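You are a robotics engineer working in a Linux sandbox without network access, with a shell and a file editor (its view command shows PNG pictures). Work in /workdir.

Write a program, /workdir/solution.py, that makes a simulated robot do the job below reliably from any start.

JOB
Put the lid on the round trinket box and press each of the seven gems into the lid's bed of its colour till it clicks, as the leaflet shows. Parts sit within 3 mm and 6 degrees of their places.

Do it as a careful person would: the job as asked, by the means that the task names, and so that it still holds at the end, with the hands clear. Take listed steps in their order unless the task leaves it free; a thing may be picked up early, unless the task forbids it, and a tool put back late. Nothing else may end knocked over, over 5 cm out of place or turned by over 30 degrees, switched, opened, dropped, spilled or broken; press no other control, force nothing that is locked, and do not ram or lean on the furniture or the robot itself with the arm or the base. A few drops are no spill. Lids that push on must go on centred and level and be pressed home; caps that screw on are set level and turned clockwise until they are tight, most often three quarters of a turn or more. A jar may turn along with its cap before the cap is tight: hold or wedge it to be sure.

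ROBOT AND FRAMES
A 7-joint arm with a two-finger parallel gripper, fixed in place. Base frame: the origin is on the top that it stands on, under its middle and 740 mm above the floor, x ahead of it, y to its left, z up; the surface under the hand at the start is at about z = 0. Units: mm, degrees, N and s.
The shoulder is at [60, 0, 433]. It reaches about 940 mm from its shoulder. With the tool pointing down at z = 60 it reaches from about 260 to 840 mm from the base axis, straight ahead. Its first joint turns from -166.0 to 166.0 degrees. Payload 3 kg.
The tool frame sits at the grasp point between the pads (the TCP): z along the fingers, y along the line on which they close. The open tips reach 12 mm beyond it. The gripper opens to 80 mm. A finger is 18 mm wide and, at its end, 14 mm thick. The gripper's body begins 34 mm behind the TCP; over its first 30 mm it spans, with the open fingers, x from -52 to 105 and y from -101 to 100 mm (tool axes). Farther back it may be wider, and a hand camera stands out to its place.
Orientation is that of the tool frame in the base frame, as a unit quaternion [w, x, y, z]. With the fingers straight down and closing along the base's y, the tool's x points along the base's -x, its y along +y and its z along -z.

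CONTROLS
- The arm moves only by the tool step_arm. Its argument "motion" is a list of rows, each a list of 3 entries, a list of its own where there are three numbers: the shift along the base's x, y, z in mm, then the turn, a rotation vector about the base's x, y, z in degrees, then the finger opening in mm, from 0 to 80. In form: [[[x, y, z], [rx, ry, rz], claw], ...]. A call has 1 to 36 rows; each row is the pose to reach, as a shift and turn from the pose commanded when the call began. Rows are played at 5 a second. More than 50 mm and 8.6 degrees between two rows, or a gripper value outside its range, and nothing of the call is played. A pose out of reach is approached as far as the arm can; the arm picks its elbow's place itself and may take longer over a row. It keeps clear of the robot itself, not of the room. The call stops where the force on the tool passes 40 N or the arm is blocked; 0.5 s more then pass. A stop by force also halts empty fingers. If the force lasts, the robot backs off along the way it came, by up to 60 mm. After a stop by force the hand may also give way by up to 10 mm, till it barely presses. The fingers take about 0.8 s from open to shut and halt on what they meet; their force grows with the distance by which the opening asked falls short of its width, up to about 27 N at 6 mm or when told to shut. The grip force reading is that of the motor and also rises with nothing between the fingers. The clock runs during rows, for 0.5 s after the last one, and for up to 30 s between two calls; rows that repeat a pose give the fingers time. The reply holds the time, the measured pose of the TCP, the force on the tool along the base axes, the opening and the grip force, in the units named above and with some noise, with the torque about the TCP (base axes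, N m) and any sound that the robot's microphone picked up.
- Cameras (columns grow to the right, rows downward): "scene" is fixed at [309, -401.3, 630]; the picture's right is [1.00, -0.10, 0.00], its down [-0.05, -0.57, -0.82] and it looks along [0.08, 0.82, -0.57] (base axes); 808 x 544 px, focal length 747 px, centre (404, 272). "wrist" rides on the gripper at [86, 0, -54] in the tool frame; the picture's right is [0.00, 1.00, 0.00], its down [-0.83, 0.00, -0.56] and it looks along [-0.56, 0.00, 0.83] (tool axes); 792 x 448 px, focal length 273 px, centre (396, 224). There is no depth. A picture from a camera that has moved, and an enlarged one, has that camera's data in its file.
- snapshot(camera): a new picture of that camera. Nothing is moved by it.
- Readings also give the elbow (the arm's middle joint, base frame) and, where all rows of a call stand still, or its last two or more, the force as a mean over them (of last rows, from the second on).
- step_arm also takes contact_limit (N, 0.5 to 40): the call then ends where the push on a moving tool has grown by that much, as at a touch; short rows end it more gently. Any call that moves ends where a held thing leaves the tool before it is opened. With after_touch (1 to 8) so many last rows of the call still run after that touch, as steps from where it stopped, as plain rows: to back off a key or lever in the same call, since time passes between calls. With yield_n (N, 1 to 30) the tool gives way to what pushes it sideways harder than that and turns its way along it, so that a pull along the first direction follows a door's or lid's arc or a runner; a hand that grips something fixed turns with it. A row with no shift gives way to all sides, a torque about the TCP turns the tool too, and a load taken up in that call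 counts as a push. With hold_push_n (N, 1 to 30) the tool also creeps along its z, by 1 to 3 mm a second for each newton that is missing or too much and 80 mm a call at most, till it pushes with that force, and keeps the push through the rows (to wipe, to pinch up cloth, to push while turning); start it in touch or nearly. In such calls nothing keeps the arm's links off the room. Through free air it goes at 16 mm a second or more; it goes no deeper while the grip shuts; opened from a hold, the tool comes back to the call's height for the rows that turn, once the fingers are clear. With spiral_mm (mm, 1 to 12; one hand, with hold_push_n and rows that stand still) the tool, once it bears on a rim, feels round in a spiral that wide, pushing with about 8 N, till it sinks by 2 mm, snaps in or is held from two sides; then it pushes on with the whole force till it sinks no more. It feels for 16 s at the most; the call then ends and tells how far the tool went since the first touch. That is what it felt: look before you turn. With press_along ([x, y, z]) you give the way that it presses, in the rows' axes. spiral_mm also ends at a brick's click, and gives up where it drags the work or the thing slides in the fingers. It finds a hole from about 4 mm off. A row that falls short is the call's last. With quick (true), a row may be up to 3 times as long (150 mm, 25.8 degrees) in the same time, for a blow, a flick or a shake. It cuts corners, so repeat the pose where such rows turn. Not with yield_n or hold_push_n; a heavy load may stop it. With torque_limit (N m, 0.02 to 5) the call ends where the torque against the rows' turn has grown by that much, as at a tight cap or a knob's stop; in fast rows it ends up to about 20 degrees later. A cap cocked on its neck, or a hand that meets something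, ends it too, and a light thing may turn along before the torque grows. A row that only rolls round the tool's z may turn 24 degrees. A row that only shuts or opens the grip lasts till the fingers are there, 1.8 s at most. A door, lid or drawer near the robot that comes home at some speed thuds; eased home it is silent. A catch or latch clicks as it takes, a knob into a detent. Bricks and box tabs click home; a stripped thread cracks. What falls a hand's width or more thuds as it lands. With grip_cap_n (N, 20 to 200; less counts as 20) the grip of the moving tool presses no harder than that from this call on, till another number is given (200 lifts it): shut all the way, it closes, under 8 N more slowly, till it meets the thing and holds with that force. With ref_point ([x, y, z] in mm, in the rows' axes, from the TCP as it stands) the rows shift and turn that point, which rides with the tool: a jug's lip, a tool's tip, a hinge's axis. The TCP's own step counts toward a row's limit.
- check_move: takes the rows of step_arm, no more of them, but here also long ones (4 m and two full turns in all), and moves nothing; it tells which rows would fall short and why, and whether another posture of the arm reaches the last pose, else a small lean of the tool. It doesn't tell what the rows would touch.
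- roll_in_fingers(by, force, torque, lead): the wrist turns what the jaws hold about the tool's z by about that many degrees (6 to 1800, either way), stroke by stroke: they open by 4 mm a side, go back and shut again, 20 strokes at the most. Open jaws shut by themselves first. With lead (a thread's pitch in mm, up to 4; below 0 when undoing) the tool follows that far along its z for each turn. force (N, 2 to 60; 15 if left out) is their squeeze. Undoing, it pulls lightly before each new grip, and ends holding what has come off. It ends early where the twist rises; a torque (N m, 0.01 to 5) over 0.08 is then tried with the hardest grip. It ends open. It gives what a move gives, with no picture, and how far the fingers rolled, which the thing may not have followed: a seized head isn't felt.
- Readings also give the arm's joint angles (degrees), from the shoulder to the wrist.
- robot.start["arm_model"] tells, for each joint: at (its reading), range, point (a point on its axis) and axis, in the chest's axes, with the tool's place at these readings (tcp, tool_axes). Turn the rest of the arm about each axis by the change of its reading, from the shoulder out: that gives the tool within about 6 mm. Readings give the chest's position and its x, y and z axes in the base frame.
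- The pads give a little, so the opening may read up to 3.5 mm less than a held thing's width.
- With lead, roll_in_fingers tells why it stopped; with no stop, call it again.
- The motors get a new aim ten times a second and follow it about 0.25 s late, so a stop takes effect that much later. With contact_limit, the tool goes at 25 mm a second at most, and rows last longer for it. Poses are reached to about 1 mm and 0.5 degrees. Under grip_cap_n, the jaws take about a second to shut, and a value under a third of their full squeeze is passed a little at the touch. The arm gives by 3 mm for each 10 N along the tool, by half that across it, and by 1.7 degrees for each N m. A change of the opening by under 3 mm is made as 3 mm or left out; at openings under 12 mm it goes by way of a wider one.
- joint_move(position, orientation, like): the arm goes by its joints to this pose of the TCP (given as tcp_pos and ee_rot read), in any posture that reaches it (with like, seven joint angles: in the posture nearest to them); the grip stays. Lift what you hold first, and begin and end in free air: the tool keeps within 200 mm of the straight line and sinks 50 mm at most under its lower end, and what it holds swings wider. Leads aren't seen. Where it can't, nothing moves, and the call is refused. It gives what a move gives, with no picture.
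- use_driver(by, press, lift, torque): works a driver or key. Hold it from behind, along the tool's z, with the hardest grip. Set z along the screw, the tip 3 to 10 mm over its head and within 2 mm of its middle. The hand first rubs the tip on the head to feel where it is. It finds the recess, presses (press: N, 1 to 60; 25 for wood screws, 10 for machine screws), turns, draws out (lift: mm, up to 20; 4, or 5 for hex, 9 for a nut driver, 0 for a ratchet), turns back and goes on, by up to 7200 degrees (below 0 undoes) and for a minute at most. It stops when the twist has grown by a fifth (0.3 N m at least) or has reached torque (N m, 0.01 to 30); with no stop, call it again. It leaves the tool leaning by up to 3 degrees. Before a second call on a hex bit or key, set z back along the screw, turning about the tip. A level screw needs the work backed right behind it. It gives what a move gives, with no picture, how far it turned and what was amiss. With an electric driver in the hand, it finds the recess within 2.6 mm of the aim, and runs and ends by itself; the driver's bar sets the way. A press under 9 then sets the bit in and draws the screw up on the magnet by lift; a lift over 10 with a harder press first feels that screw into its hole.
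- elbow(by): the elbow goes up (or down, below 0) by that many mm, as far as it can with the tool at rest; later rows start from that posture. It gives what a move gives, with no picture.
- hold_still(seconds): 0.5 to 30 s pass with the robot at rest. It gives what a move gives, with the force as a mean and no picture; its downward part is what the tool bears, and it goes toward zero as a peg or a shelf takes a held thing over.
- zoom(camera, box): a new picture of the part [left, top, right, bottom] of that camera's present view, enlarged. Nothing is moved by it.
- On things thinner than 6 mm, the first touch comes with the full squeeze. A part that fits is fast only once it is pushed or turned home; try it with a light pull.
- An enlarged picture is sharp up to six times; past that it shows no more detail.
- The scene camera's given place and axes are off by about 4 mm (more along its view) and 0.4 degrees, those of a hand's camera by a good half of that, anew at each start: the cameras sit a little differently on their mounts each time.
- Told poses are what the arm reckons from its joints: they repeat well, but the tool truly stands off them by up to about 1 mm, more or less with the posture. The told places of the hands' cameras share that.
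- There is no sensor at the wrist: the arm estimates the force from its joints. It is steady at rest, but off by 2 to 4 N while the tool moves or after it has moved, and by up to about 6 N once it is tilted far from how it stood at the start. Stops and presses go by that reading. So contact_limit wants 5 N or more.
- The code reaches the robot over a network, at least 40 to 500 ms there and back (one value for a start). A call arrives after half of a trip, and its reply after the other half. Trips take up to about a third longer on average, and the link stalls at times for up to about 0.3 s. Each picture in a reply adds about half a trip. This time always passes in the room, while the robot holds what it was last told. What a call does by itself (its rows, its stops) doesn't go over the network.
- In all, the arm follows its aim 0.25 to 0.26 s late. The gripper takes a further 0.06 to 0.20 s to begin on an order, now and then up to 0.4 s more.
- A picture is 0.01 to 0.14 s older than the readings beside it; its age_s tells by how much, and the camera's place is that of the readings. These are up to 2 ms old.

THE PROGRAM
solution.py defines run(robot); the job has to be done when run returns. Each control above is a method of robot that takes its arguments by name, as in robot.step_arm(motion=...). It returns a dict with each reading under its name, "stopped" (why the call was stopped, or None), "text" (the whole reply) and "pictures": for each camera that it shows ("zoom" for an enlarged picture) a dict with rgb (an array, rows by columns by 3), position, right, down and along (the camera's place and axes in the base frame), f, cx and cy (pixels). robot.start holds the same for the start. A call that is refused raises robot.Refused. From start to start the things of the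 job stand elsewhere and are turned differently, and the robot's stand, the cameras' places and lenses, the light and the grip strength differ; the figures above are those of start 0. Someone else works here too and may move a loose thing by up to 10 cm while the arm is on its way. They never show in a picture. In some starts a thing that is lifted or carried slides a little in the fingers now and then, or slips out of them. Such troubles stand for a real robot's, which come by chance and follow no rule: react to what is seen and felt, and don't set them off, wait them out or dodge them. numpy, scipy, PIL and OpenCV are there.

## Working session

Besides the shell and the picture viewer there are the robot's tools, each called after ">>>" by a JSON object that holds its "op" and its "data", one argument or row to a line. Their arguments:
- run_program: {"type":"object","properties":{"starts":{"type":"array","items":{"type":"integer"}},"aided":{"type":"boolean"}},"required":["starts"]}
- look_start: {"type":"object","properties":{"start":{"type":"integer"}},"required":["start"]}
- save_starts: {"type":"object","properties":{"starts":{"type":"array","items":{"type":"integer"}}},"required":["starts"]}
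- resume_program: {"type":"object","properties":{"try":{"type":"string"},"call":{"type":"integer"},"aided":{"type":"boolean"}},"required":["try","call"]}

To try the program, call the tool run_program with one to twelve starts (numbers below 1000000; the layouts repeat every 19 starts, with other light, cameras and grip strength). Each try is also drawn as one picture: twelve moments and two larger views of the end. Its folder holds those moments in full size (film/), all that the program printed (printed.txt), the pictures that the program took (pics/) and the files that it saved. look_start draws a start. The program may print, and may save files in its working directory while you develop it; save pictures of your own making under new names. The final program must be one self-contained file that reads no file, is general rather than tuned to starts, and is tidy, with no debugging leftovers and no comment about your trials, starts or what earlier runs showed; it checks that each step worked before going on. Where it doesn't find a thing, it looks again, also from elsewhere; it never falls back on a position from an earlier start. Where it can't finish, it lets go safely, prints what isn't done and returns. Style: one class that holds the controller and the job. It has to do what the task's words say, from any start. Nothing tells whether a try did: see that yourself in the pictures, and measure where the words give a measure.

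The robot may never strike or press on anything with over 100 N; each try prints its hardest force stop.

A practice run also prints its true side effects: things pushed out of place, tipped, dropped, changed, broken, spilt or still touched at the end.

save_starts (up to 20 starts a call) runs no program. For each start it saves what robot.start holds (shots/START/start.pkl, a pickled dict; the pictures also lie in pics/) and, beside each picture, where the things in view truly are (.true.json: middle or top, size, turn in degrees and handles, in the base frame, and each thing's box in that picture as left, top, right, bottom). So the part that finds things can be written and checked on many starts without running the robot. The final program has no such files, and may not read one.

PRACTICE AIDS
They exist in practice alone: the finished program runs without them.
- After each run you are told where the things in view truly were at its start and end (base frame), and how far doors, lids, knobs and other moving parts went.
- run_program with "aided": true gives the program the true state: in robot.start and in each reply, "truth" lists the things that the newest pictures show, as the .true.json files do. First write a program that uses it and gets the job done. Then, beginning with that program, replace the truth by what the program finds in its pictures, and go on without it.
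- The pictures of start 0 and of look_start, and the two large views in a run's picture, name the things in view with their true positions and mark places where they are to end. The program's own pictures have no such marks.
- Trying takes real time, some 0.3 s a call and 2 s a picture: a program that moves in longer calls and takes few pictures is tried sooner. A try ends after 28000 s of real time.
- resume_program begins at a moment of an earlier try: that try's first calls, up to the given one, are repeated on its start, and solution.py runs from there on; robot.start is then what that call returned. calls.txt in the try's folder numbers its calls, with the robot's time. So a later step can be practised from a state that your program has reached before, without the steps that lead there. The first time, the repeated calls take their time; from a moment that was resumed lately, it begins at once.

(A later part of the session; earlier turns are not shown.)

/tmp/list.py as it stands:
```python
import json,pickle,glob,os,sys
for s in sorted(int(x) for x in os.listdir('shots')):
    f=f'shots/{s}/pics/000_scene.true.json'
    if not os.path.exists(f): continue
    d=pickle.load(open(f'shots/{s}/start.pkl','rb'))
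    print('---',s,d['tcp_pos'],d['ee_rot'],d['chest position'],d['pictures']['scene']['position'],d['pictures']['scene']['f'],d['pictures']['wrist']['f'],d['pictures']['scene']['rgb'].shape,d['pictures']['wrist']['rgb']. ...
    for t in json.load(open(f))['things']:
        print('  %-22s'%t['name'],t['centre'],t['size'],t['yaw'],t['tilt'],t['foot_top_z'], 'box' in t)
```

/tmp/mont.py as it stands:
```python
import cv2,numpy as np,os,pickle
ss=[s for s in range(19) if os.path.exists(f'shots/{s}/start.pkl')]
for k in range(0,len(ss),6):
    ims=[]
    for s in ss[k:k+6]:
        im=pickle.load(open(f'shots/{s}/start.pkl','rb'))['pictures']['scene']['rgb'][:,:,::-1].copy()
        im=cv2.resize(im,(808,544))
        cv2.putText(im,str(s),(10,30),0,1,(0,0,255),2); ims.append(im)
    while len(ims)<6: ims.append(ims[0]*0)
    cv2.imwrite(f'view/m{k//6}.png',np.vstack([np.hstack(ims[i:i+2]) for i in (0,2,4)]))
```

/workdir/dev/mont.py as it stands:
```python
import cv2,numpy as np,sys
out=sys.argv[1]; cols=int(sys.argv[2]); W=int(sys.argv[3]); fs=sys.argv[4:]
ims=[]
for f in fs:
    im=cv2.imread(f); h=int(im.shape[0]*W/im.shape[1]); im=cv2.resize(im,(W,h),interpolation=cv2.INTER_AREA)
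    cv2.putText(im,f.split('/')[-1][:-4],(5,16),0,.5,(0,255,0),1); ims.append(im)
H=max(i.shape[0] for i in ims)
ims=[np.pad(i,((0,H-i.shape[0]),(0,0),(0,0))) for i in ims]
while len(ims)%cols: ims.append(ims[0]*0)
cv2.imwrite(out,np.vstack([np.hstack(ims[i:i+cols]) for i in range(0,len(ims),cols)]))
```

View /workdir/view/a.png

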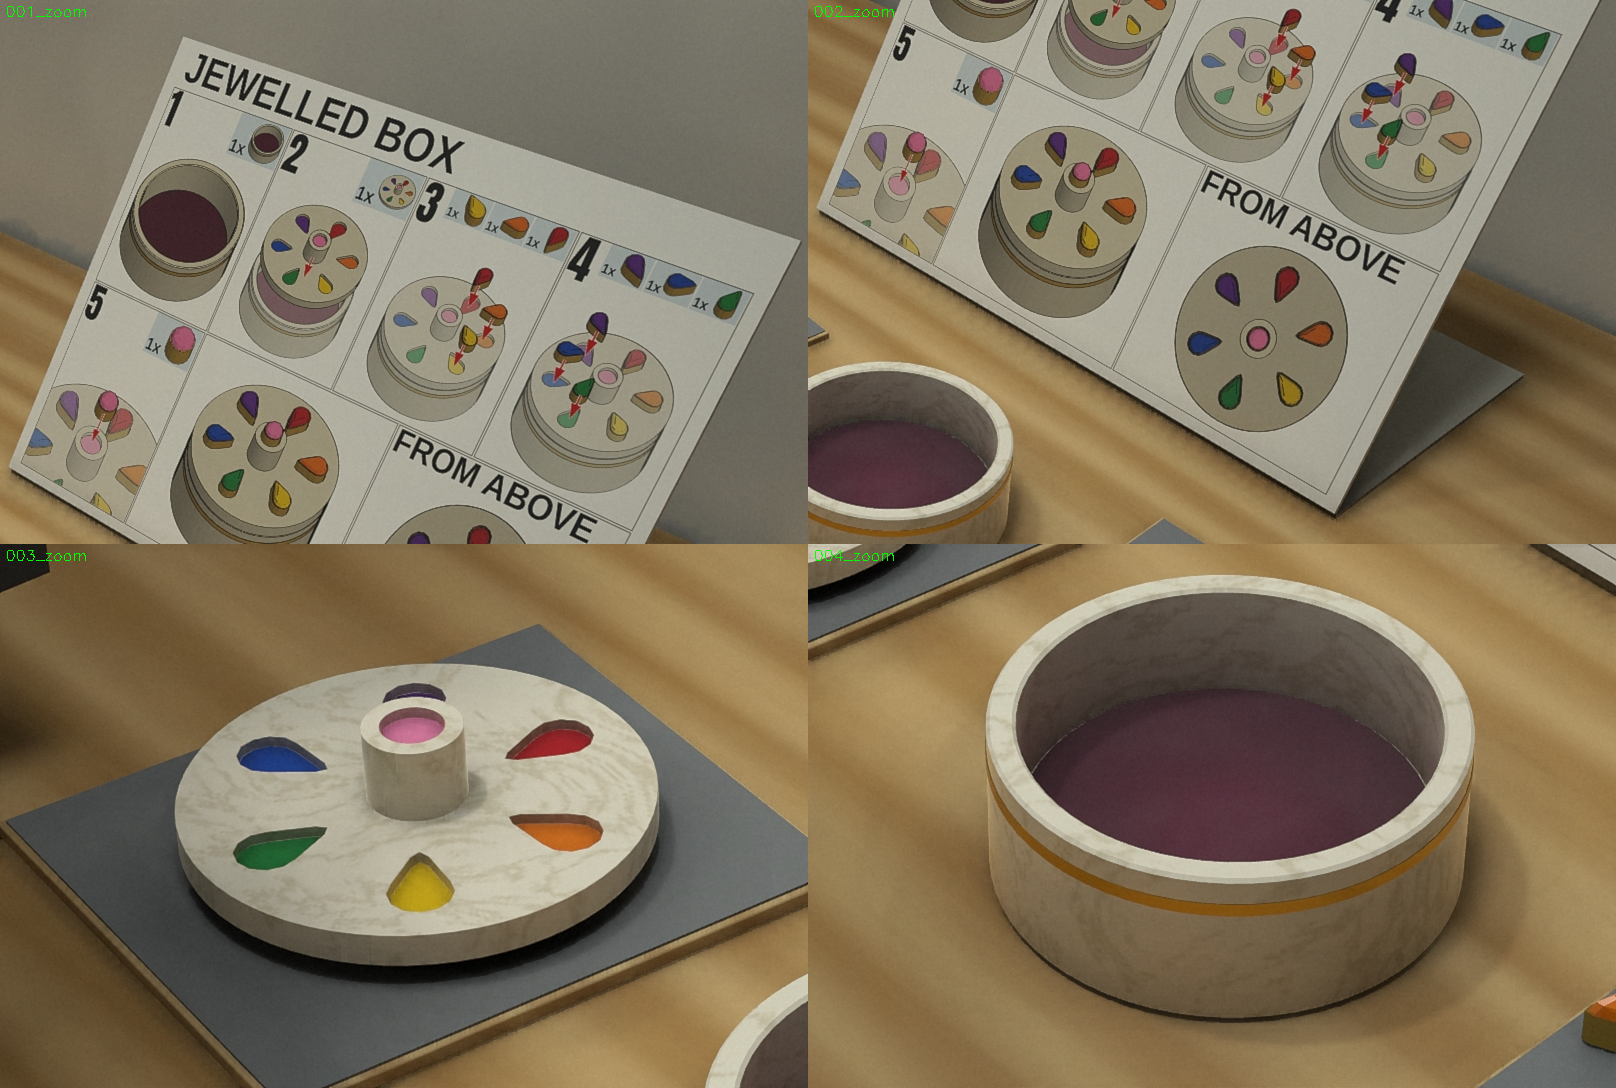

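View /workdir/view/b.png

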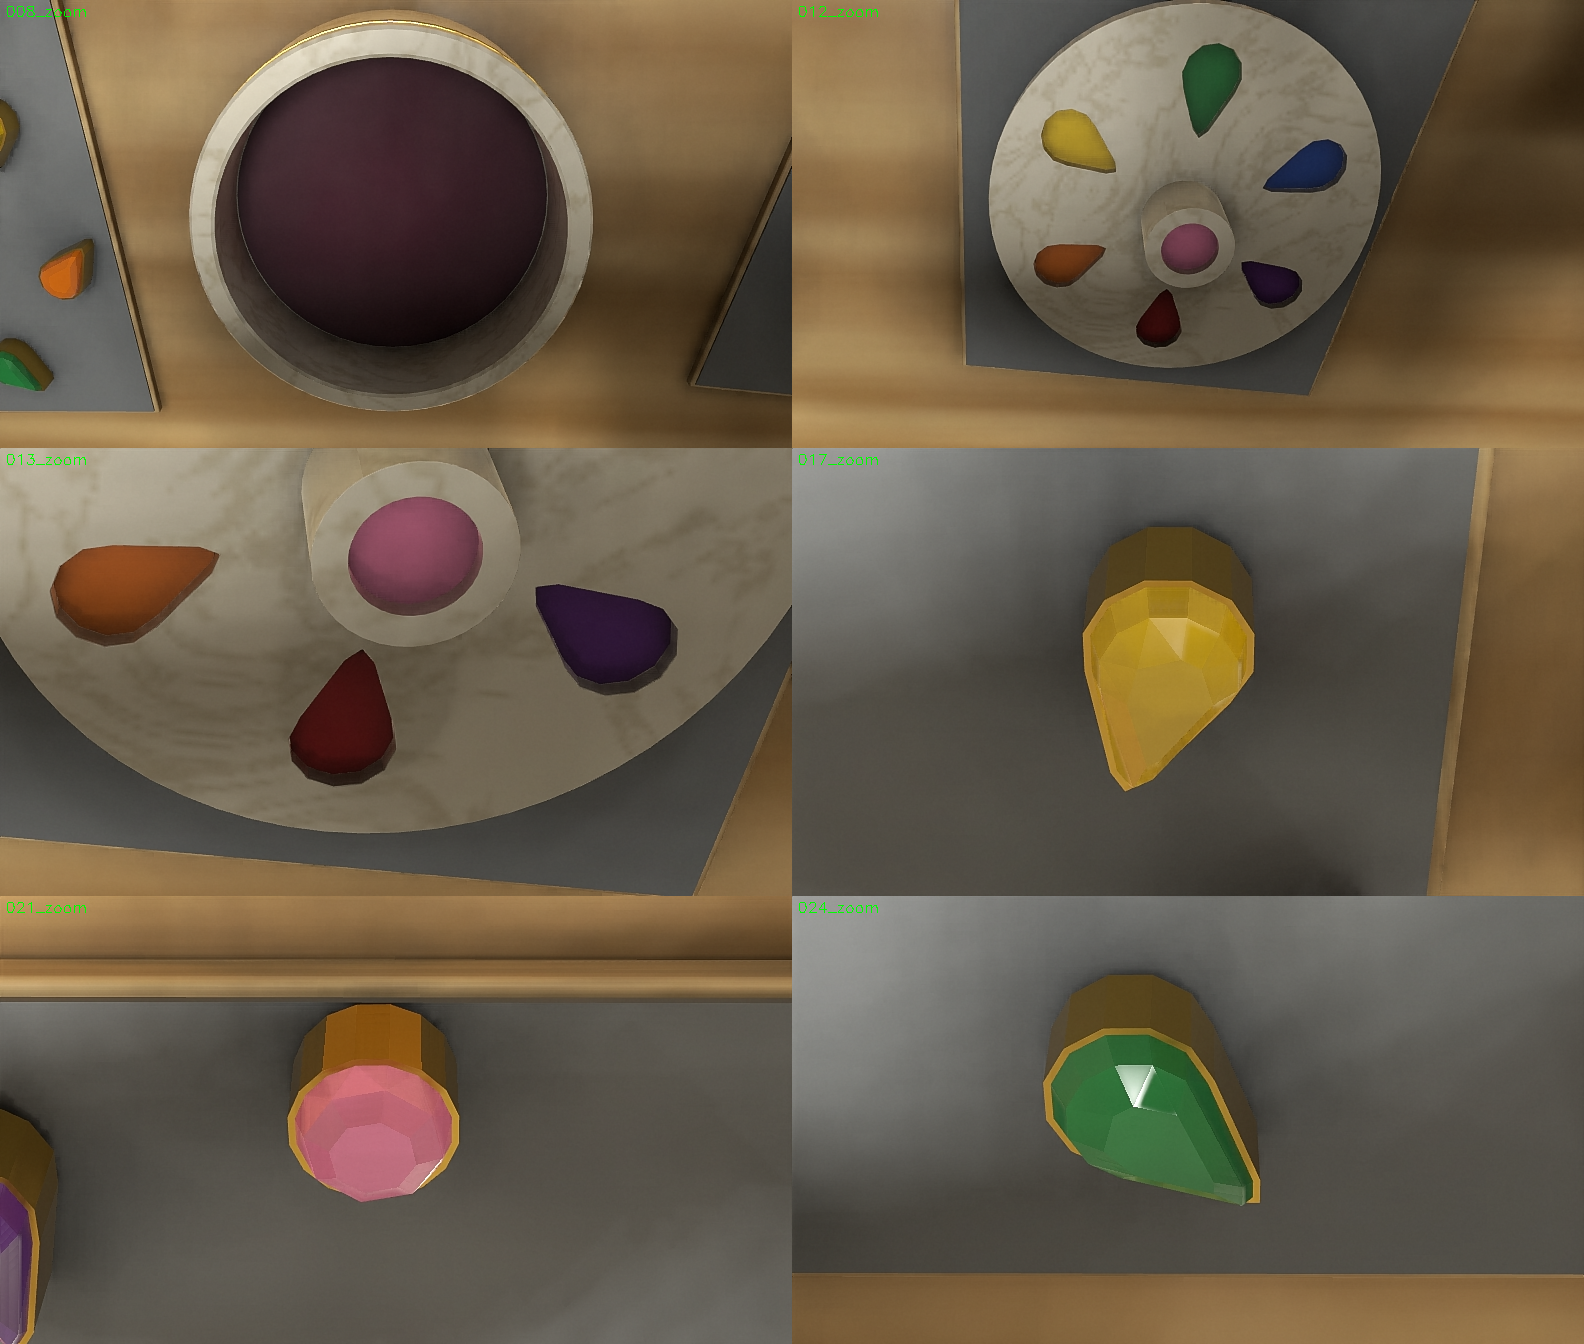

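```bash
cd /workdir; cat > dev/explore_base.py <<'E'
import numpy as np, pickle, time
from scipy.spatial.transform import Rotation as Rot

def quat2R(q): return Rot.from_quat([q[1],q[2],q[3],q[0]]).as_matrix()
def rot(ax,deg): return Rot.from_rotvec(np.array(ax,float)/np.linalg.norm(ax)*np.radians(deg)).as_matrix()
def down(yaw,pitch=0):
    c,s=np.cos(np.radians(yaw)),np.sin(np.radians(yaw))
    return np.array([[c,s,0],[s,-c,0],[0,0,-1.]]).T@rot([0,1,0],pitch)
CAM=np.array([86,0,-54.]); AX=np.array([-.5622,0,.827])
class X:
    def __init__(s,r):
        s.r=r; s.last=r.start; s.p=np.array(r.start['tcp_pos']); s.R=quat2R(r.start['ee_rot']); s.g=80; s.log=[]
        s.T={t['name']:t for t in r.start['truth']}
    def go(s,p,R,g=None,step=40,**k):
        if g is not None: s.g=g
        d=np.array(p)-s.p; rv=np.degrees(Rot.from_matrix(R@s.R.T).as_rotvec())
        n=int(max(1,np.ceil(np.linalg.norm(d)/step),np.ceil(np.linalg.norm(rv)/8)))
        rows=[[(d*i/n).tolist(),(rv*i/n).tolist(),s.g] for i in range(1,n+1)]
        rows+=rows[-1:]*(4 if g is not None else 2)
        s.last=o=s.r.step_arm(motion=rows,**k); s.p=np.array(p,float); s.R=R
        print('go',np.round(p,1),o['tcp_pos'],o['ee_rot'],o['force'],o['grip_width'],o['grasp_force'],o['joint angles'],o['stopped'])
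        if o['stopped']: print(o['text']); s.p=np.array(o['tcp_pos']); s.R=quat2R(o['ee_rot'])
        return o
    def snap(s,cam,tag=''):
        o=s.r.snapshot(camera=cam); s.keep(o,o['pictures'][cam],cam,tag); return o['pictures'][cam]
    def keep(s,o,p,cam,tag):
        s.log.append(dict(p,cam=cam,tag=tag,tcp=s.last['tcp_pos'],q=s.last['ee_rot'],grip=s.last['grip_width'],truth=o.get('truth')))
    def zoom(s,cam,pic,P,half,tag=''):
        d=np.array(P)-pic['position']; z=d@pic['along']
        u=pic['cx']+pic['f']*(d@pic['right'])/z; v=pic['cy']+pic['f']*(d@pic['down'])/z
        h=max(half*pic['f']/z,37.4)
        o=s.r.zoom(camera=cam,box=[int(u-h),int(v-h),int(u+h),int(v+h)])
        s.keep(o,o['pictures']['zoom'],cam,tag)
    def look(s,P,yaw,pitch,dist,half,tag=''):
        R=down(yaw,pitch); P=np.array(P,float)
        s.go(P-R@(CAM+AX*dist),R)
        s.zoom('wrist',s.snap('wrist',tag+'_full'),P,half,tag)
    def save(s): pickle.dump(s.log,open('log.pkl','wb'))
E
cp dev/explore_base.py solution.py; cat >> solution.py <<'E'
def run(robot):
    x=X(robot); T=x.T
    sc=robot.start['pictures']['scene']
    print(robot.check_move(motion=[[[0,0,-100],[0,0,0],80],[[0,-600,-100],[0,0,0],80],[[0,0,0],[0,0,170],80],[[0,0,0],[0,0,300],80]]))
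    # fingers
    for yaw,g in [(180,80),(180,17),(180,0),(138,17),(48+180,17)]:
        x.go([-100,-640,380],down(yaw),g=g)
        x.zoom('scene',sc,x.p,35,'finger')
        if yaw==180:
            w=x.snap('wrist','finger'); x.zoom('wrist',w,x.p+x.R@[0,g/2 if g>40 else 0,3],18,'finger')
    x.go([100,-600,200],down(180),g=80)
    for n in ['green teardrop gem','round pink gem']:
        g=np.array(T[n]['centre'])
        for yaw,pitch,dist in [(180,34,180),(180,0,140),(240,0,140),(120,0,140),(90,0,140),(180,-15,160)]:
            x.look(g,yaw,pitch,dist,18,n)
    x.go([190,-455,200],down(180))
    b=np.array(T['round trinket box']['centre']); b[2]=50
    for yaw,pitch in [(180,20),(90,10),(270,10),(30,0)]: x.look(b,yaw,pitch,200,75,'box')
    x.go([190,-350,200],down(120))
    b=np.array(T['trinket box lid']['centre'])
    for yaw,pitch in [(180,0),(240,10),(270,20),(300,0)]:
        x.look(b,yaw,pitch,220,70,'lid')
        w=x.snap('wrist')
        for a in range(0,360,120): x.zoom('wrist',w,b+[35*np.cos(np.radians(a)),35*np.sin(np.radians(a)),0],30,'lid')
    x.save()
E
```

```text
(no output)
```

>>> {"op": "run_program", "data": {
  "starts": [3],
  "aided": true
}}

```text
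start 3: the program crashed; ended at 71 s after 71 calls; force stops 0; side effects: none; picture: runs/004_start3/film.png
truly, at the start (base frame, mm): round trinket box middle [190.0, -455.0, 25.0], turned -90.0 degrees; trinket box lid middle [194.0, -230.0, 26.0], turned -96.0 degrees; red teardrop gem middle [282.0, -674.0, 14.0], turned 96.0 degrees; orange teardrop gem middle [215.0, -582.0, 14.0], turned -72.0 degrees; yellow teardrop gem middle [162.0, -597.0, 14.0], turned -165.0 degrees; green teardrop gem middle [260.0, -617.0, 14.0], turned -44.0 degrees; blue teardrop gem middle [125.0, -597.0, 14.0], turned 83.0 degrees; purple teardrop gem middle [135.0, -712.0, 14.0], turned 44.0 degrees; round pink gem middle [120.0, -671.0, 14.0], turned 170.0 degrees; lid board middle [194.0, -230.0, 3.0], turned -96.0 degrees
truly, at the end (base frame, mm): round trinket box middle [190.0, -455.0, 25.0], turned -90.0 degrees; trinket box lid middle [194.0, -230.0, 26.0], turned -96.0 degrees; red teardrop gem middle [282.0, -674.0, 14.0], turned 96.0 degrees; orange teardrop gem middle [215.0, -582.0, 14.0], turned -72.0 degrees; yellow teardrop gem middle [162.0, -597.0, 14.0], turned -165.0 degrees; green teardrop gem middle [260.0, -617.0, 14.0], turned -44.0 degrees; blue teardrop gem middle [125.0, -597.0, 14.0], turned 83.0 degrees; purple teardrop gem middle [135.0, -712.0, 14.0], turned 44.0 degrees; round pink gem middle [120.0, -671.0, 14.0], turned 170.0 degrees; gem board middle [200.0, -645.0, 3.0], turned -90.0 degrees; jewelled box leaflet middle [459.0, -418.0, 133.0], turned -91.0 degrees; lid board middle [194.0, -230.0, 3.0], turned -96.0 degrees
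 0.0] [0.3, -1.6, -2.5] 79.9 0.0 [-103.1, 55.5, 20.2, 93.1, -28.8, 36.6, -127.5] None
go [ 123.6 -677.3   75.8] [123.2, -676.9, 75.3] [0.001, 0.501, 0.866, -0.002] [-0.3, -1.4, -0.5] 79.9 0.1 [-83.8, 54.2, -0.9, 91.0, 1.4, 34.5, -25.4] None
go [ 120.  -678.3   75.8] [119.6, -678.4, 75.9] [0.0, 0.708, 0.707, -0.001] [-0.1, -1.2, -0.5] 79.9 0.0 [-78.8, 54.7, -6.8, 90.4, 9.5, 35.3, -0.4] None
go [  95.9 -671.    88.6] [95.8, -671.4, 88.3] [0.131, -0.001, 0.991, -0.002] [1.7, -1.5, -0.3] 79.9 0.0 [-109.2, 55.0, 22.1, 94.1, -5.3, 34.5, -91.7] None
go [ 190 -455  200] [190.1, -455.0, 199.5] [0.0, 0.001, 1.0, 0.0] [-0.9, 1.1, -1.4] 79.9 0.1 [-95.9, 14.0, 20.2, 142.4, -11.5, 24.8, -65.7] None
go [ 203.3 -455.   163.7] [203.3, -455.1, 163.3] [-0.173, 0.0, 0.985, 0.002] [-0.3, -0.7, 0.1] 79.9 0.1 [-78.1, 21.9, 8.6, 133.7, -37.0, 38.1, -37.8] None
go [ 190.  -448.3  164.3] [189.5, -448.8, 163.8] [-0.062, 0.704, 0.704, 0.063] [0.7, -0.9, -1.5] 79.9 0.0 [-82.8, 20.3, 7.9, 136.3, -0.1, 33.3, 14.9] None
go [ 190.  -461.7  164.3] [190.0, -461.8, 163.9] [-0.06, -0.703, 0.706, -0.061] [0.2, -0.3, 0.0] 79.9 0.1 [-103.6, 21.9, 22.1, 142.1, -50.5, 11.8, -124.3] None
go [ 212.9 -441.8  161.4] [208.2, -446.0, 161.6] [0.013, 0.997, 0.071, 0.013] [1.0, -1.7, -1.4] 79.9 0.0 [-153.9, 70.6, 75.0, 136.1, -87.4, 63.9, -208.9] None
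go [ 190 -350  200] [208.2, -446.0, 161.5] [0.014, 0.997, 0.068, 0.014] [0.9, -2.4, -1.0] 79.9 0.1 [-153.9, 70.5, 74.9, 136.1, -87.3, 63.6, -208.6] None
go [ 156.3 -230.   153.9] [208.2, -446.0, 161.5] [0.014, 0.997, 0.069, 0.014] [0.8, -2.0, -0.9] 79.9 0.0 [-153.9, 70.5, 74.9, 136.1, -87.3, 63.6, -208.6] None
Traceback (most recent call last):
  File "solution.py", line 60, in run
    x.look(b,yaw,pitch,220,70,'lid')
    ~~~~~~^^^^^^^^^^^^^^^^^^^^^^^^^^
  File "solution.py", line 37, in look
    s.zoom('wrist',s.snap('wrist',tag+'_full'),P,half,tag)
    ~~~~~~^^^^^^^^^^^^^^^^^^^^^^^^^^^^^^^^^^^^^^^^^^^^^^^^
  File "solution.py", line 32, in zoom
    o=s.r.zoom(camera=cam,box=[int(u-h),int(v-h),int(u+h),int(v+h)])
Refused: -13 is not a number from 0 to 792
```

>>> {"op": "save_starts", "data": {
  "starts": [19,20,27,46]
}}

```text
shots/19: start.pkl, pics/000_scene.true.json, pics/000_wrist.true.json
shots/20: start.pkl, pics/000_scene.true.json, pics/000_wrist.true.json
shots/27: start.pkl, pics/000_scene.true.json, pics/000_wrist.true.json
shots/46: start.pkl, pics/000_scene.true.json, pics/000_wrist.true.json
```

```bash
cd /workdir; python3 /tmp/list.py | cut -c1-150 | sed -n '/--- 19/,$p'; head -12 runs/004_start3/printed.txt | cut -c1-900; ls runs/004_start3/pics | grep png | tr '\n' ' '
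```

```text
--- 19 [169.6, 520.9, 300.9] [0.001, -0.001, 1.0, 0.001] [0.0, 0.0, 432.9] [1042.7  348.5  653.5] 747.3 273.3 (544, 808, 3) (448, 792, 3)
  round trinket box      [364.0, 350.0, 25.0] [132.0, 132.0, 50.0] 45.0 0 [0.0, 50.0] True
  trinket box lid        [208.0, 197.0, 26.0] [132.0, 130.0, 39.0] 50.0 0 [6.0, 45.0] True
  red teardrop gem       [375.0, 476.0, 9.0] [17.0, 27.0, 16.0] 2.0 19 [-2.0, 21.0] True
  orange teardrop gem    [554.0, 481.0, 14.0] [24.0, 18.0, 16.0] 164.0 0 [6.0, 22.0] True
  yellow teardrop gem    [527.0, 528.0, 14.0] [24.0, 18.0, 16.0] 165.0 0 [6.0, 22.0] True
  green teardrop gem     [440.0, 456.0, 14.0] [17.0, 27.0, 16.0] 138.0 0 [6.0, 22.0] True
  blue teardrop gem      [543.0, 419.0, 14.0] [24.0, 18.0, 16.0] -180.0 0 [6.0, 22.0] True
  purple teardrop gem    [386.0, 528.0, 8.0] [24.0, 18.0, 16.0] 45.0 0 [0.0, 16.0] True
  round pink gem         [468.0, 612.0, 9.0] [17.0, 17.0, 16.0] 42.0 90 [-3.0, 21.0] True
  jewelled box leaflet   [149.0, 505.0, 133.0] [420.0, 193.0, 265.0] 38.0 0 [0.0, 265.0] True
  gem board              [491.0, 492.0, 3.0] [160.0, 180.0, 6.0] 45.0 0 [0.0, 6.0] True
  lid board              [208.0, 197.0, 3.0] [160.0, 180.0, 6.0] 50.0 0 [0.0, 6.0] True
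--- 20 [380.4, -225.1, 282.1] [0.0, 0.0, 1.0, 0.0] [0.1, 0.1, 433.0] [-136.6 -859.   839.9] 549.3 273.3 (544, 808, 3) (448, 792, 3)
  round trinket box      [190.0, -455.0, 25.0] [132.0, 132.0, 50.0] -90.0 0 [0.0, 50.0] True
  trinket box lid        [208.0, -245.0, 26.0] [132.0, 130.0, 39.0] -72.0 0 [6.0, 45.0] True
  red teardrop gem       [135.0, -716.0, 14.0] [17.0, 27.0, 16.0] -109.0 0 [6.0, 22.0] True
  orange teardrop gem    [201.0, -594.0, 14.0] [24.0, 18.0, 16.0] -30.0 0 [6.0, 22.0] True
  yellow teardrop gem    [239.0, -687.0, 14.0] [24.0, 18.0, 16.0] 158.0 0 [6.0, 22.0] True
  green teardrop gem     [200.0, -642.0, 14.0] [17.0, 27.0, 16.0] -42.0 0 [6.0, 22.0] True
  blue teardrop gem      [310.0, -589.0, 8.0] [24.0, 18.0, 16.0] -50.0 90 [-2.0, 18.0] True
  purple teardrop gem    [136.0, -605.0, 14.0] [24.0, 18.0, 16.0] 10.0 0 [6.0, 22.0] True
  round pink gem         [255.0, -741.0, 9.0] [17.0, 17.0, 16.0] 170.0 90 [-2.0, 19.0] True
  jewelled box leaflet   [436.0, -442.0, 133.0] [420.0, 193.0, 265.0] -91.0 0 [0.0, 265.0] True
  lid board              [208.0, -245.0, 3.0] [160.0, 180.0, 6.0] -72.0 0 [0.0, 6.0] True
--- 27 [484.8, -17.3, 323.7] [0.0, 0.002, 1.0, 0.0] [0.0, -0.1, 433.0] [ 511.8 -841.9  780.7] 746.5 273.3 (544, 808, 3) (448, 792, 3)
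  round trinket box      [360.0, -263.0, 25.0] [132.0, 132.0, 50.0] -43.0 0 [0.0, 50.0] True
  trinket box lid        [202.0, -133.0, 26.0] [132.0, 130.0, 39.0] -49.0 0 [6.0, 45.0] True
  red teardrop gem       [544.0, -376.0, 14.0] [17.0, 27.0, 16.0] 0.0 0 [6.0, 22.0] True
  orange teardrop gem    [463.0, -413.0, 14.0] [24.0, 18.0, 16.0] -37.0 0 [6.0, 22.0] True
  yellow teardrop gem    [485.0, -507.0, 14.0] [24.0, 18.0, 16.0] 49.0 0 [6.0, 22.0] True
  green teardrop gem     [607.0, -396.0, 11.0] [17.0, 27.0, 16.0] -24.0 35 [-4.0, 26.0] True
  blue teardrop gem      [500.0, -403.0, 14.0] [24.0, 18.0, 16.0] -45.0 0 [6.0, 22.0] True
  purple teardrop gem    [538.0, -438.0, 14.0] [24.0, 18.0, 16.0] 165.0 0 [6.0, 22.0] True
  round pink gem         [426.0, -445.0, 14.0] [17.0, 17.0, 16.0] -115.0 0 [6.0, 22.0] True
  jewelled box leaflet   [572.0, -133.0, 133.0] [420.0, 193.0, 265.0] -52.0 0 [0.0, 265.0] True
  lid board              [202.0, -133.0, 3.0] [160.0, 180.0, 6.0] -49.0 0 [0.0, 6.0] True
--- 46 [39.3, -452.8, 259.8] [0.0, 0.0, 1.0, 0.0] [0.0, -0.2, 432.8] [ 217.5 -848.2  836.2] 725.0 273.3 (544, 808, 3) (448, 792, 3)
  round trinket box      [360.0, -263.0, 25.0] [132.0, 132.0, 50.0] -43.0 0 [0.0, 50.0] True
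  trinket box lid        [202.0, -133.0, 26.0] [132.0, 130.0, 39.0] -49.0 0 [6.0, 45.0] True
  red teardrop gem       [544.0, -376.0, 14.0] [17.0, 27.0, 16.0] 0.0 0 [6.0, 22.0] True
  orange teardrop gem    [463.0, -413.0, 14.0] [24.0, 18.0, 16.0] -37.0 0 [6.0, 22.0] True
  yellow teardrop gem    [485.0, -507.0, 14.0] [24.0, 18.0, 16.0] 49.0 0 [6.0, 22.0] True
  green teardrop gem     [607.0, -396.0, 11.0] [17.0, 27.0, 16.0] -24.0 35 [-4.0, 26.0] True
  blue teardrop gem      [500.0, -403.0, 14.0] [24.0, 18.0, 16.0] -45.0 0 [6.0, 22.0] True
  purple teardrop gem    [538.0, -438.0, 14.0] [24.0, 18.0, 16.0] 165.0 0 [6.0, 22.0] True
  round pink gem         [426.0, -445.0, 14.0] [17.0, 17.0, 16.0] -115.0 0 [6.0, 22.0] True
  lid board              [202.0, -133.0, 3.0] [160.0, 180.0, 6.0] -49.0 0 [0.0, 6.0] True
{'stopped': None, 'text': 'would fall short: row 2, 3, 4 (row 2: the arm is stretched; short by 186.0 mm and 0.0 degrees; another posture of the arm reaches the last pose)', 'would fall short': 'row 2, 3, 4 (row 2: the arm is stretched; short by 186.0 mm and 0.0 degrees; another posture of the arm reaches the last pose)', 'truth': [{'name': 'round trinket box', 'centre': [190.0, -455.0, 25.0], 'size': [132.0, 132.0, 50.0], 'yaw': -90.0, 'tilt': 0, 'foot_top_z': [0.0, 50.0]}, {'name': 'trinket box lid', 'centre': [194.0, -230.0, 26.0], 'size': [132.0, 130.0, 39.0], 'yaw': -96.0, 'tilt': 0, 'foot_top_z': [6.0, 45.0]}, {'name': 'red teardrop gem', 'centre': [282.0, -674.0, 14.0], 'size': [17.0, 27.0, 16.0], 'yaw': 96.0, 'tilt': 0, 'foot_top_z': [6.0, 22.0]}, {'name': 'orange teardrop gem', 'centre': [215.0, -582.0, 14.0], 'size': [24.0, 18.0, 16.0], 'yaw': -72.0, 'tilt': 0, 'foot_top_z': [6
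go [-100 -640  380] [-100.0, -639.3, 380.0] [0.0, 0.0, 1.0, 0.0] [0.6, 0.2, -0.9] 79.9 0.0 [-107.2, 21.8, 3.6, 96.5, -1.5, 61.8, -103.1] None
go [-100 -640  380] [-100.5, -639.9, 380.1] [0.0, 0.0, 1.0, 0.0] [0.6, -0.6, -0.6] 17.5 0.0 [-107.2, 21.9, 3.6, 96.3, -1.5, 61.9, -103.2] None
go [-100 -640  380] [-100.5, -639.9, 380.1] [0.0, 0.0, 1.0, 0.0] [0.6, -0.9, -0.6] 0.0 28.5 [-107.2, 21.9, 3.6, 96.3, -1.5, 61.9, -103.2] None
go [-100 -640  380] [-100.3, -639.7, 379.8] [0.002, 0.357, 0.934, -0.001] [1.6, -1.2, -0.9] 17.2 0.0 [-101.5, 21.8, -3.0, 96.5, 1.4, 61.7, -63.1] None
go [-100 -640  380] [-100.1, -640.2, 380.3] [-0.001, -0.405, 0.914, 0.0] [-0.3, -0.8, -0.2] 17.2 0.1 [-111.7, 22.1, 8.9, 96.3, -4.0, 61.9, -149.4] None
go [ 100 -600  200] [99.3, -599.6, 199.9] [0.0, 0.0, 1.0, 0.003] [0.4, -0.8, 0.3] 79.9 0.1 [-92.0, 28.7, 5.8, 115.8, -4.7, 36.1, -83.1] None
go [ 300.4 -617.   101.1] [300.8, -616.7, 101.2] [-0.293, 0.0, 0.956, -0.002] [1.3, 0.0, 0.4] 79.9 0.1 [-55.3, 57.9, -8.4, 79.7, -25.4, 62.7, -45.0] None
go [ 267.3 -617.    75.8] [266.8, -617.0, 76.1] [0.0, 0.0, 1.0, -0.002] [0.5, -1.0, 0.0] 79.9 0.0 [-79.6, 50.8, 8.2, 99.0, -12.5, 30.9, -63.6] None
go [ 263.6 -610.7   75.8] [263.6, -610.6, 75.2] [0.0, -0.5, 0.866, -0.001] [0.6, -0.5, -1.2] 79.9 0.1 [-89.7, 52.1, 18.4, 99.7, -27.5, 32.6, -114.5] None
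go [ 263.6 -623.3   75.8] [263.2, -623.4, 75.7] [0.001, 0.5, 0.866, 0.0] [1.4, -1.2, -1.6] 79.9 0.1 [-69.3, 51.1, -2.7, 97.7, 4.2, 31.3, -14.6] None
go [ 260.  -624.3   75.8] [259.8, -624.5, 75.6] [0.002, 0.706, 0.708, 0.001] [0.1, -0.5, 0.5] 79.9 0.0 [-64.2, 51.5, -8.3, 97.5, 12.7, 31.7, 9.6] None
000_scene.png 000_wrist.png 003_zoom.png 004_wrist.png 005_zoom.png 008_zoom.png 009_wrist.png 010_zoom.png 012_zoom.png 013_wrist.png 014_zoom.png 017_zoom.png 019_zoom.png 023_wrist.png 024_zoom.png 026_wrist.png 027_zoom.png 030_wrist.png 031_zoom.png 033_wrist.png 034_zoom.png 037_wrist.png 038_zoom.png 040_wrist.png 041_zoom.png 044_wrist.png 045_zoom.png 047_wrist.png 048_zoom.png 050_wrist.png 052_zoom.png 054_wrist.png 055_zoom.png 058_wrist.png 059_zoom.png 061_wrist.png 062_zoom.png 066_wrist.png 067_zoom.png 070_wrist.png 071_zoom.png 074_wrist.png 075_zoom.png 077_wrist.png 078_zoom.png 082_wrist.png 
```

```bash
cd /workdir; P=runs/004_start3/pics; python3 dev/mont.py view/a.png 2 800 $P/005_zoom.png $P/010_zoom.png $P/009_wrist.png $P/008_zoom.png $P/017_zoom.png $P/019_zoom.png;  python3 dev/mont.py view/b.png 3 600 $P/0{24,27,31,34,38,41,45,48,52}_zoom.png
```

```text
(no output)
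```

View /workdir/view/a.png

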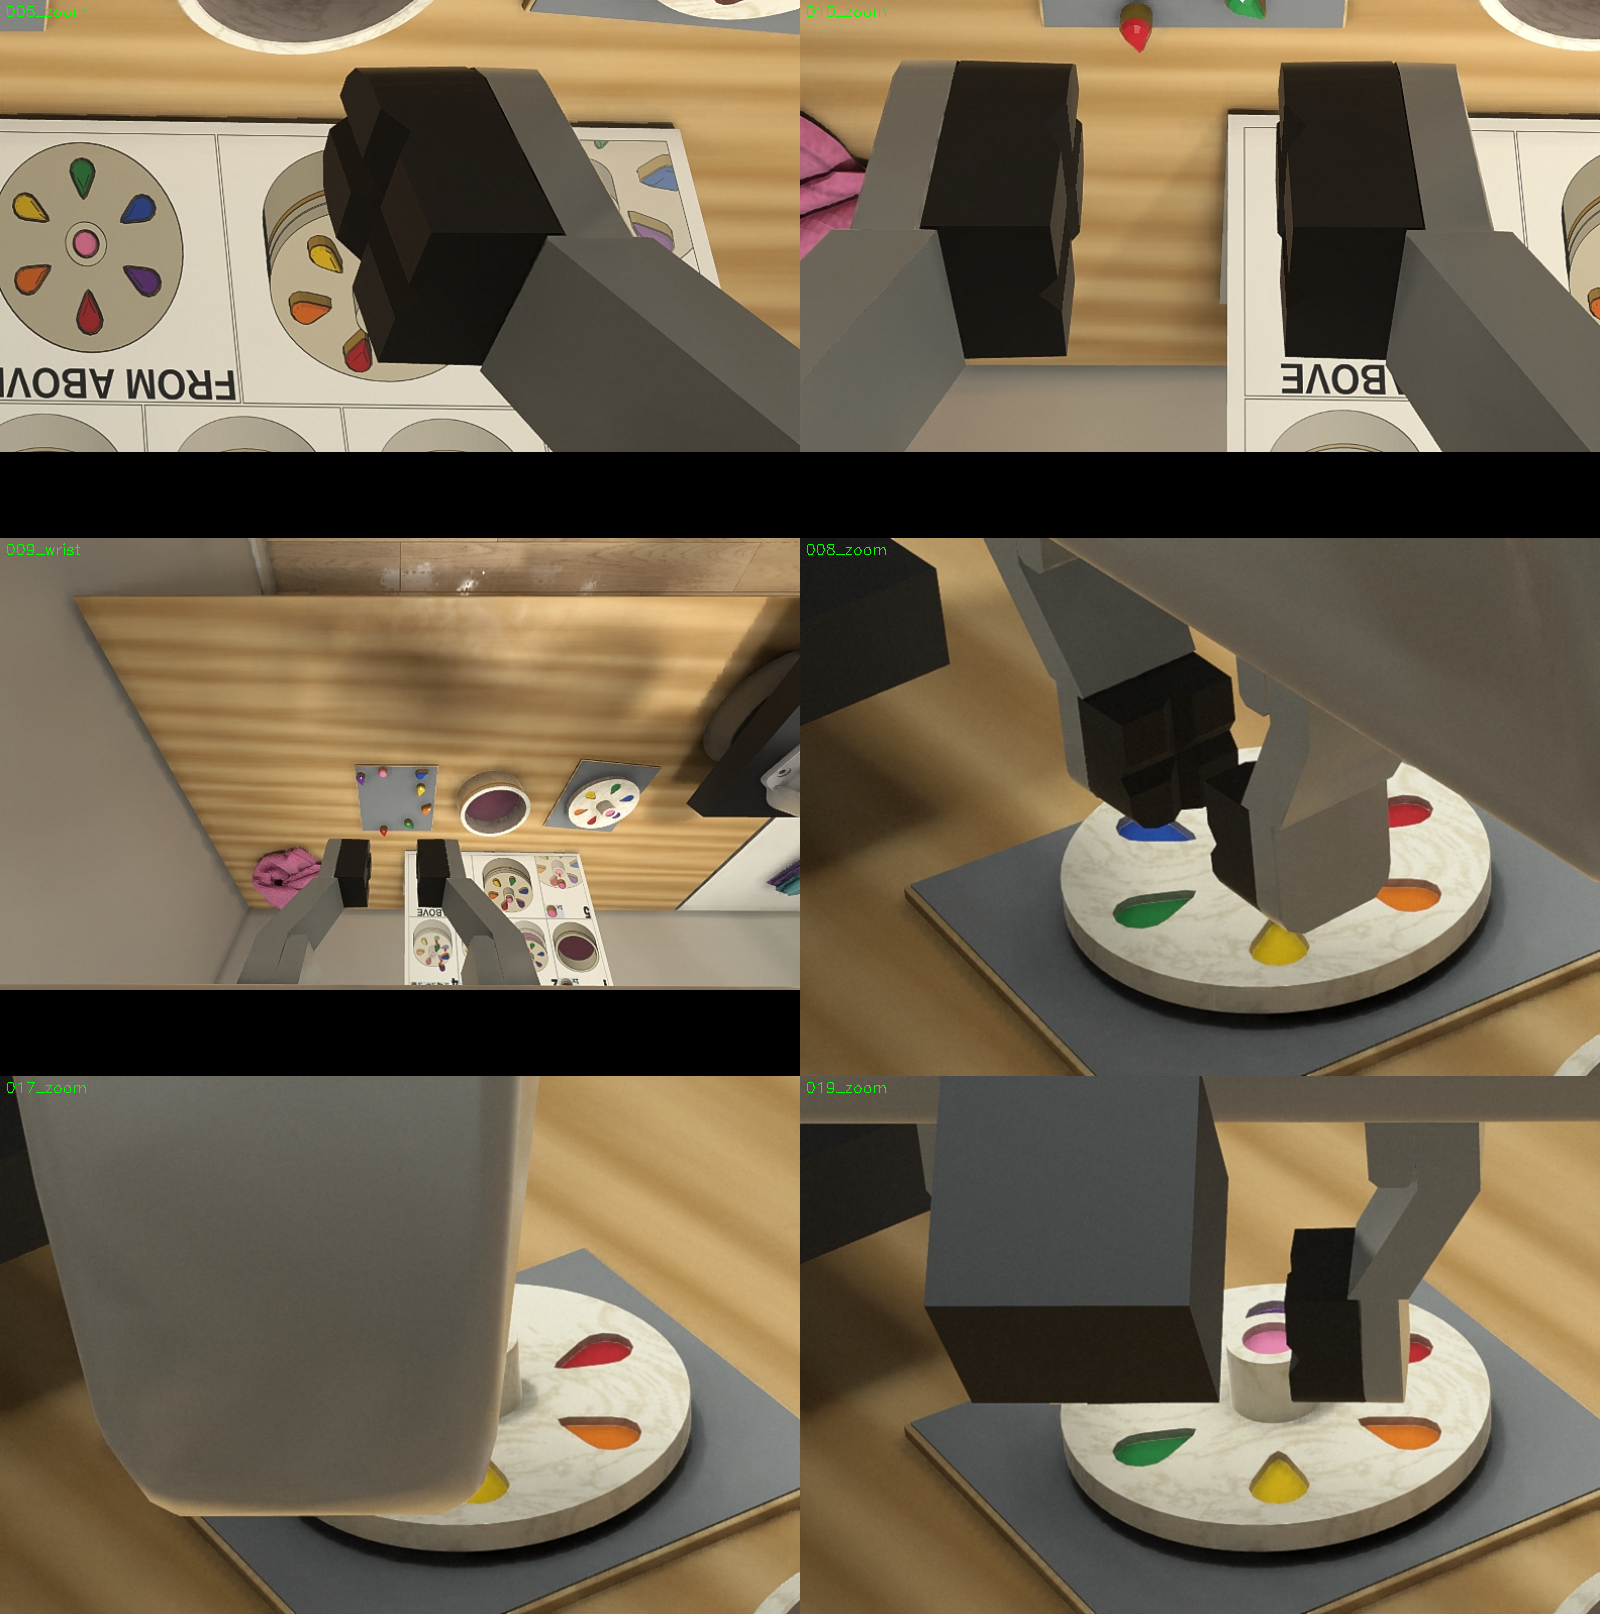

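View /workdir/view/b.png

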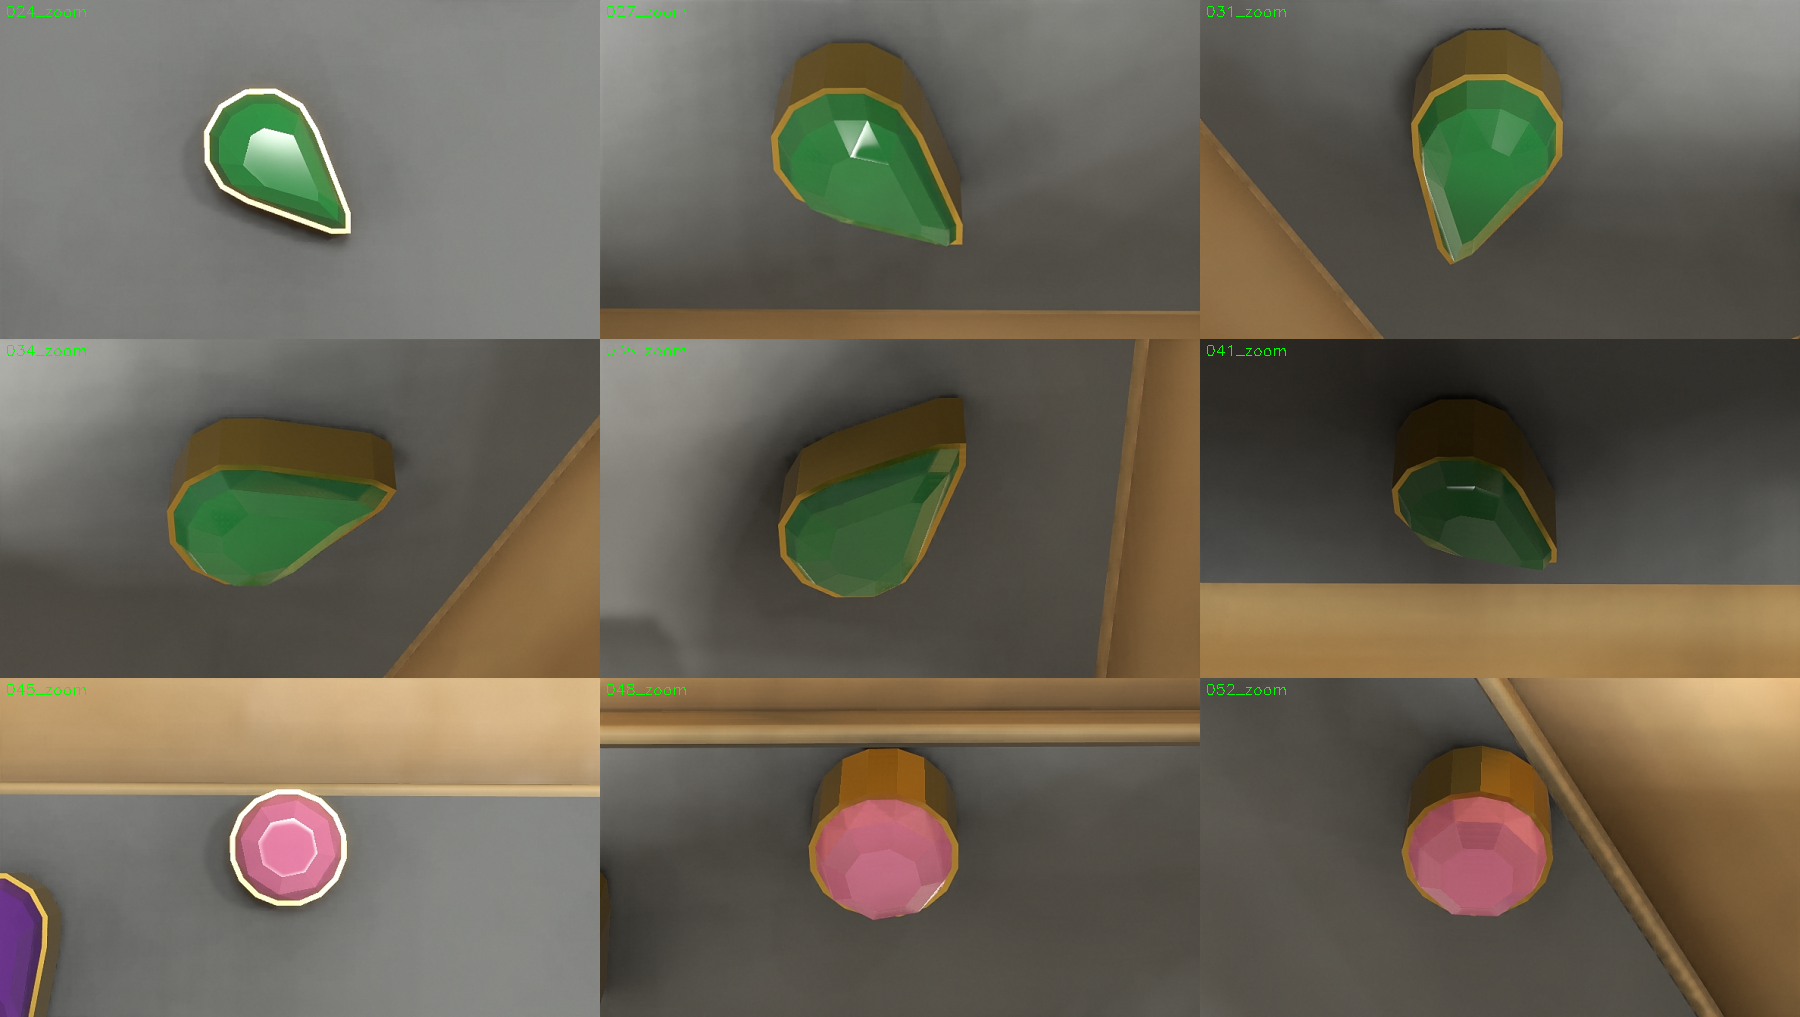

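```bash
cd /workdir; cat > dev/u.py <<'E'
import cv2,numpy as np,json,pickle
def load(f):
    f=f.replace('.png','')
    d=json.load(open(f+'.json'))
    for k in('position','right','down','along'): d[k]=np.array(d[k],float)
    d['rgb']=cv2.imread(f+'.png')[:,:,::-1].copy(); return d
def proj(p,P):
    d=np.asarray(P,float)-p['position']; z=d@p['along']
    return np.stack([p['cx']+p['f']*(d@p['right'])/z,p['cy']+p['f']*(d@p['down'])/z],-1)
def hit(p,u,v,z):
    r=p['along']+p['right']*(u-p['cx'])/p['f']+p['down']*(v-p['cy'])/p['f']
    return p['position']+r*(z-p['position'][2])/r[2]
def rect(p,c,z,half,res,yaw=0):
    n=int(2*half/res); a=(np.arange(n)+.5)*res-half
    X,Y=np.meshgrid(a,-a); cs,sn=np.cos(np.radians(yaw)),np.sin(np.radians(yaw))
    P=np.stack([c[0]+cs*X-sn*Y,c[1]+sn*X+cs*Y,X*0+z],-1)
    uv=(proj(p,P)-.5).astype(np.float32)
    return cv2.remap(p['rgb'],uv[...,0],uv[...,1],cv2.INTER_CUBIC)
def save(f,im): cv2.imwrite(f,np.ascontiguousarray(im[:,:,::-1]))
E
cat > /tmp/t.py <<'E'
import sys; sys.path.insert(0,'dev')
from u import *
P='runs/004_start3/pics/'
for name,c,yaw in(('024',(260,-617),-44),('045',(120,-671),170)):
    p=load(P+name+'_zoom'); print({k:v for k,v in p.items() if k!='rgb'})
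    im=rect(p,c,16,20,.04,yaw)
    m=(im.min(2)>170)&(im[...,0]>225)
    m=m.astype(np.uint8)
    n,l,st,ce=cv2.connectedComponentsWithStats(m)
    if name=='045':
        pass
    k=1+np.argmax(st[1:,2]*st[1:,3])
    cs,h=cv2.findContours((l==k).astype(np.uint8),cv2.RETR_CCOMP,cv2.CHAIN_APPROX_NONE)
    for c_ in cs:
        if len(c_)>300:
            a=cv2.approxPolyDP(cv2.convexHull(c_),2.5,True)[:,0]
            q=np.c_[(a[:,0]+.5)*.04-20,20-(a[:,1]+.5)*.04]; print(np.round(q,2).tolist())
    save('view/r%s.png'%name,im)
E
python3 /tmp/t.py; python3 dev/mont.py view/a.png 2 800 view/r024.png view/r045.png
```

```text
{'position': array([ 260.8, -616.2,  193.3]), 'right': array([-5.0e-04,  1.0e+00, -4.5e-03]), 'down': array([1.0e+00, 5.0e-04, 2.2e-03]), 'along': array([ 0.0022, -0.0045, -1.    ]), 'f': 1632.5, 'cx': 399.0, 'cy': 238.9, 'age_s': 0.047}
[[1.5, 11.02], [3.38, 9.1], [8.62, -2.46], [9.78, -6.94], [8.66, -11.06], [5.54, -14.22], [1.26, -15.3], [-2.9, -14.14], [-6.02, -11.06], [-7.02, -7.38], [-7.1, -6.62], [-5.86, -2.22], [-0.7, 8.94]]
[[1.54, 10.06], [2.94, 8.62], [8.06, -2.78], [9.14, -6.94], [8.06, -10.7], [5.3, -13.54], [1.3, -14.66], [-2.5, -13.58], [-5.42, -10.7], [-6.42, -6.58], [-5.22, -2.42], [-0.14, 8.54], [1.3, 9.98]]
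{'position': array([ 120.1, -671.1,  192.9]), 'right': array([-2.9e-03,  1.0e+00, -4.0e-04]), 'down': array([1.    , 0.0029, 0.0037]), 'along': array([ 3.7e-03, -4.0e-04, -1.0e+00]), 'f': 1632.5, 'cx': 399.0, 'cy': 233.0, 'age_s': 0.025}
[[-0.1, 10.66], [3.22, 9.94], [5.9, 8.1], [7.74, 5.34], [8.34, 1.98], [7.66, -1.14], [5.7, -3.94], [3.14, -5.62], [-0.26, -6.3], [-3.42, -5.66], [-6.34, -3.66], [-8.02, -1.1], [-8.62, 2.38], [-7.98, 5.5], [-6.02, 8.3], [-3.46, 9.98]]
[[-0.06, 9.94], [2.7, 9.38], [5.42, 7.58], [7.1, 4.94], [7.58, 2.1], [6.94, -0.98], [5.18, -3.46], [2.82, -4.98], [-0.5, -5.58], [-3.26, -4.98], [-5.86, -3.14], [-7.42, -0.7], [-7.94, 2.42], [-7.38, 5.18], [-5.54, 7.82], [-3.26, 9.34]]
```

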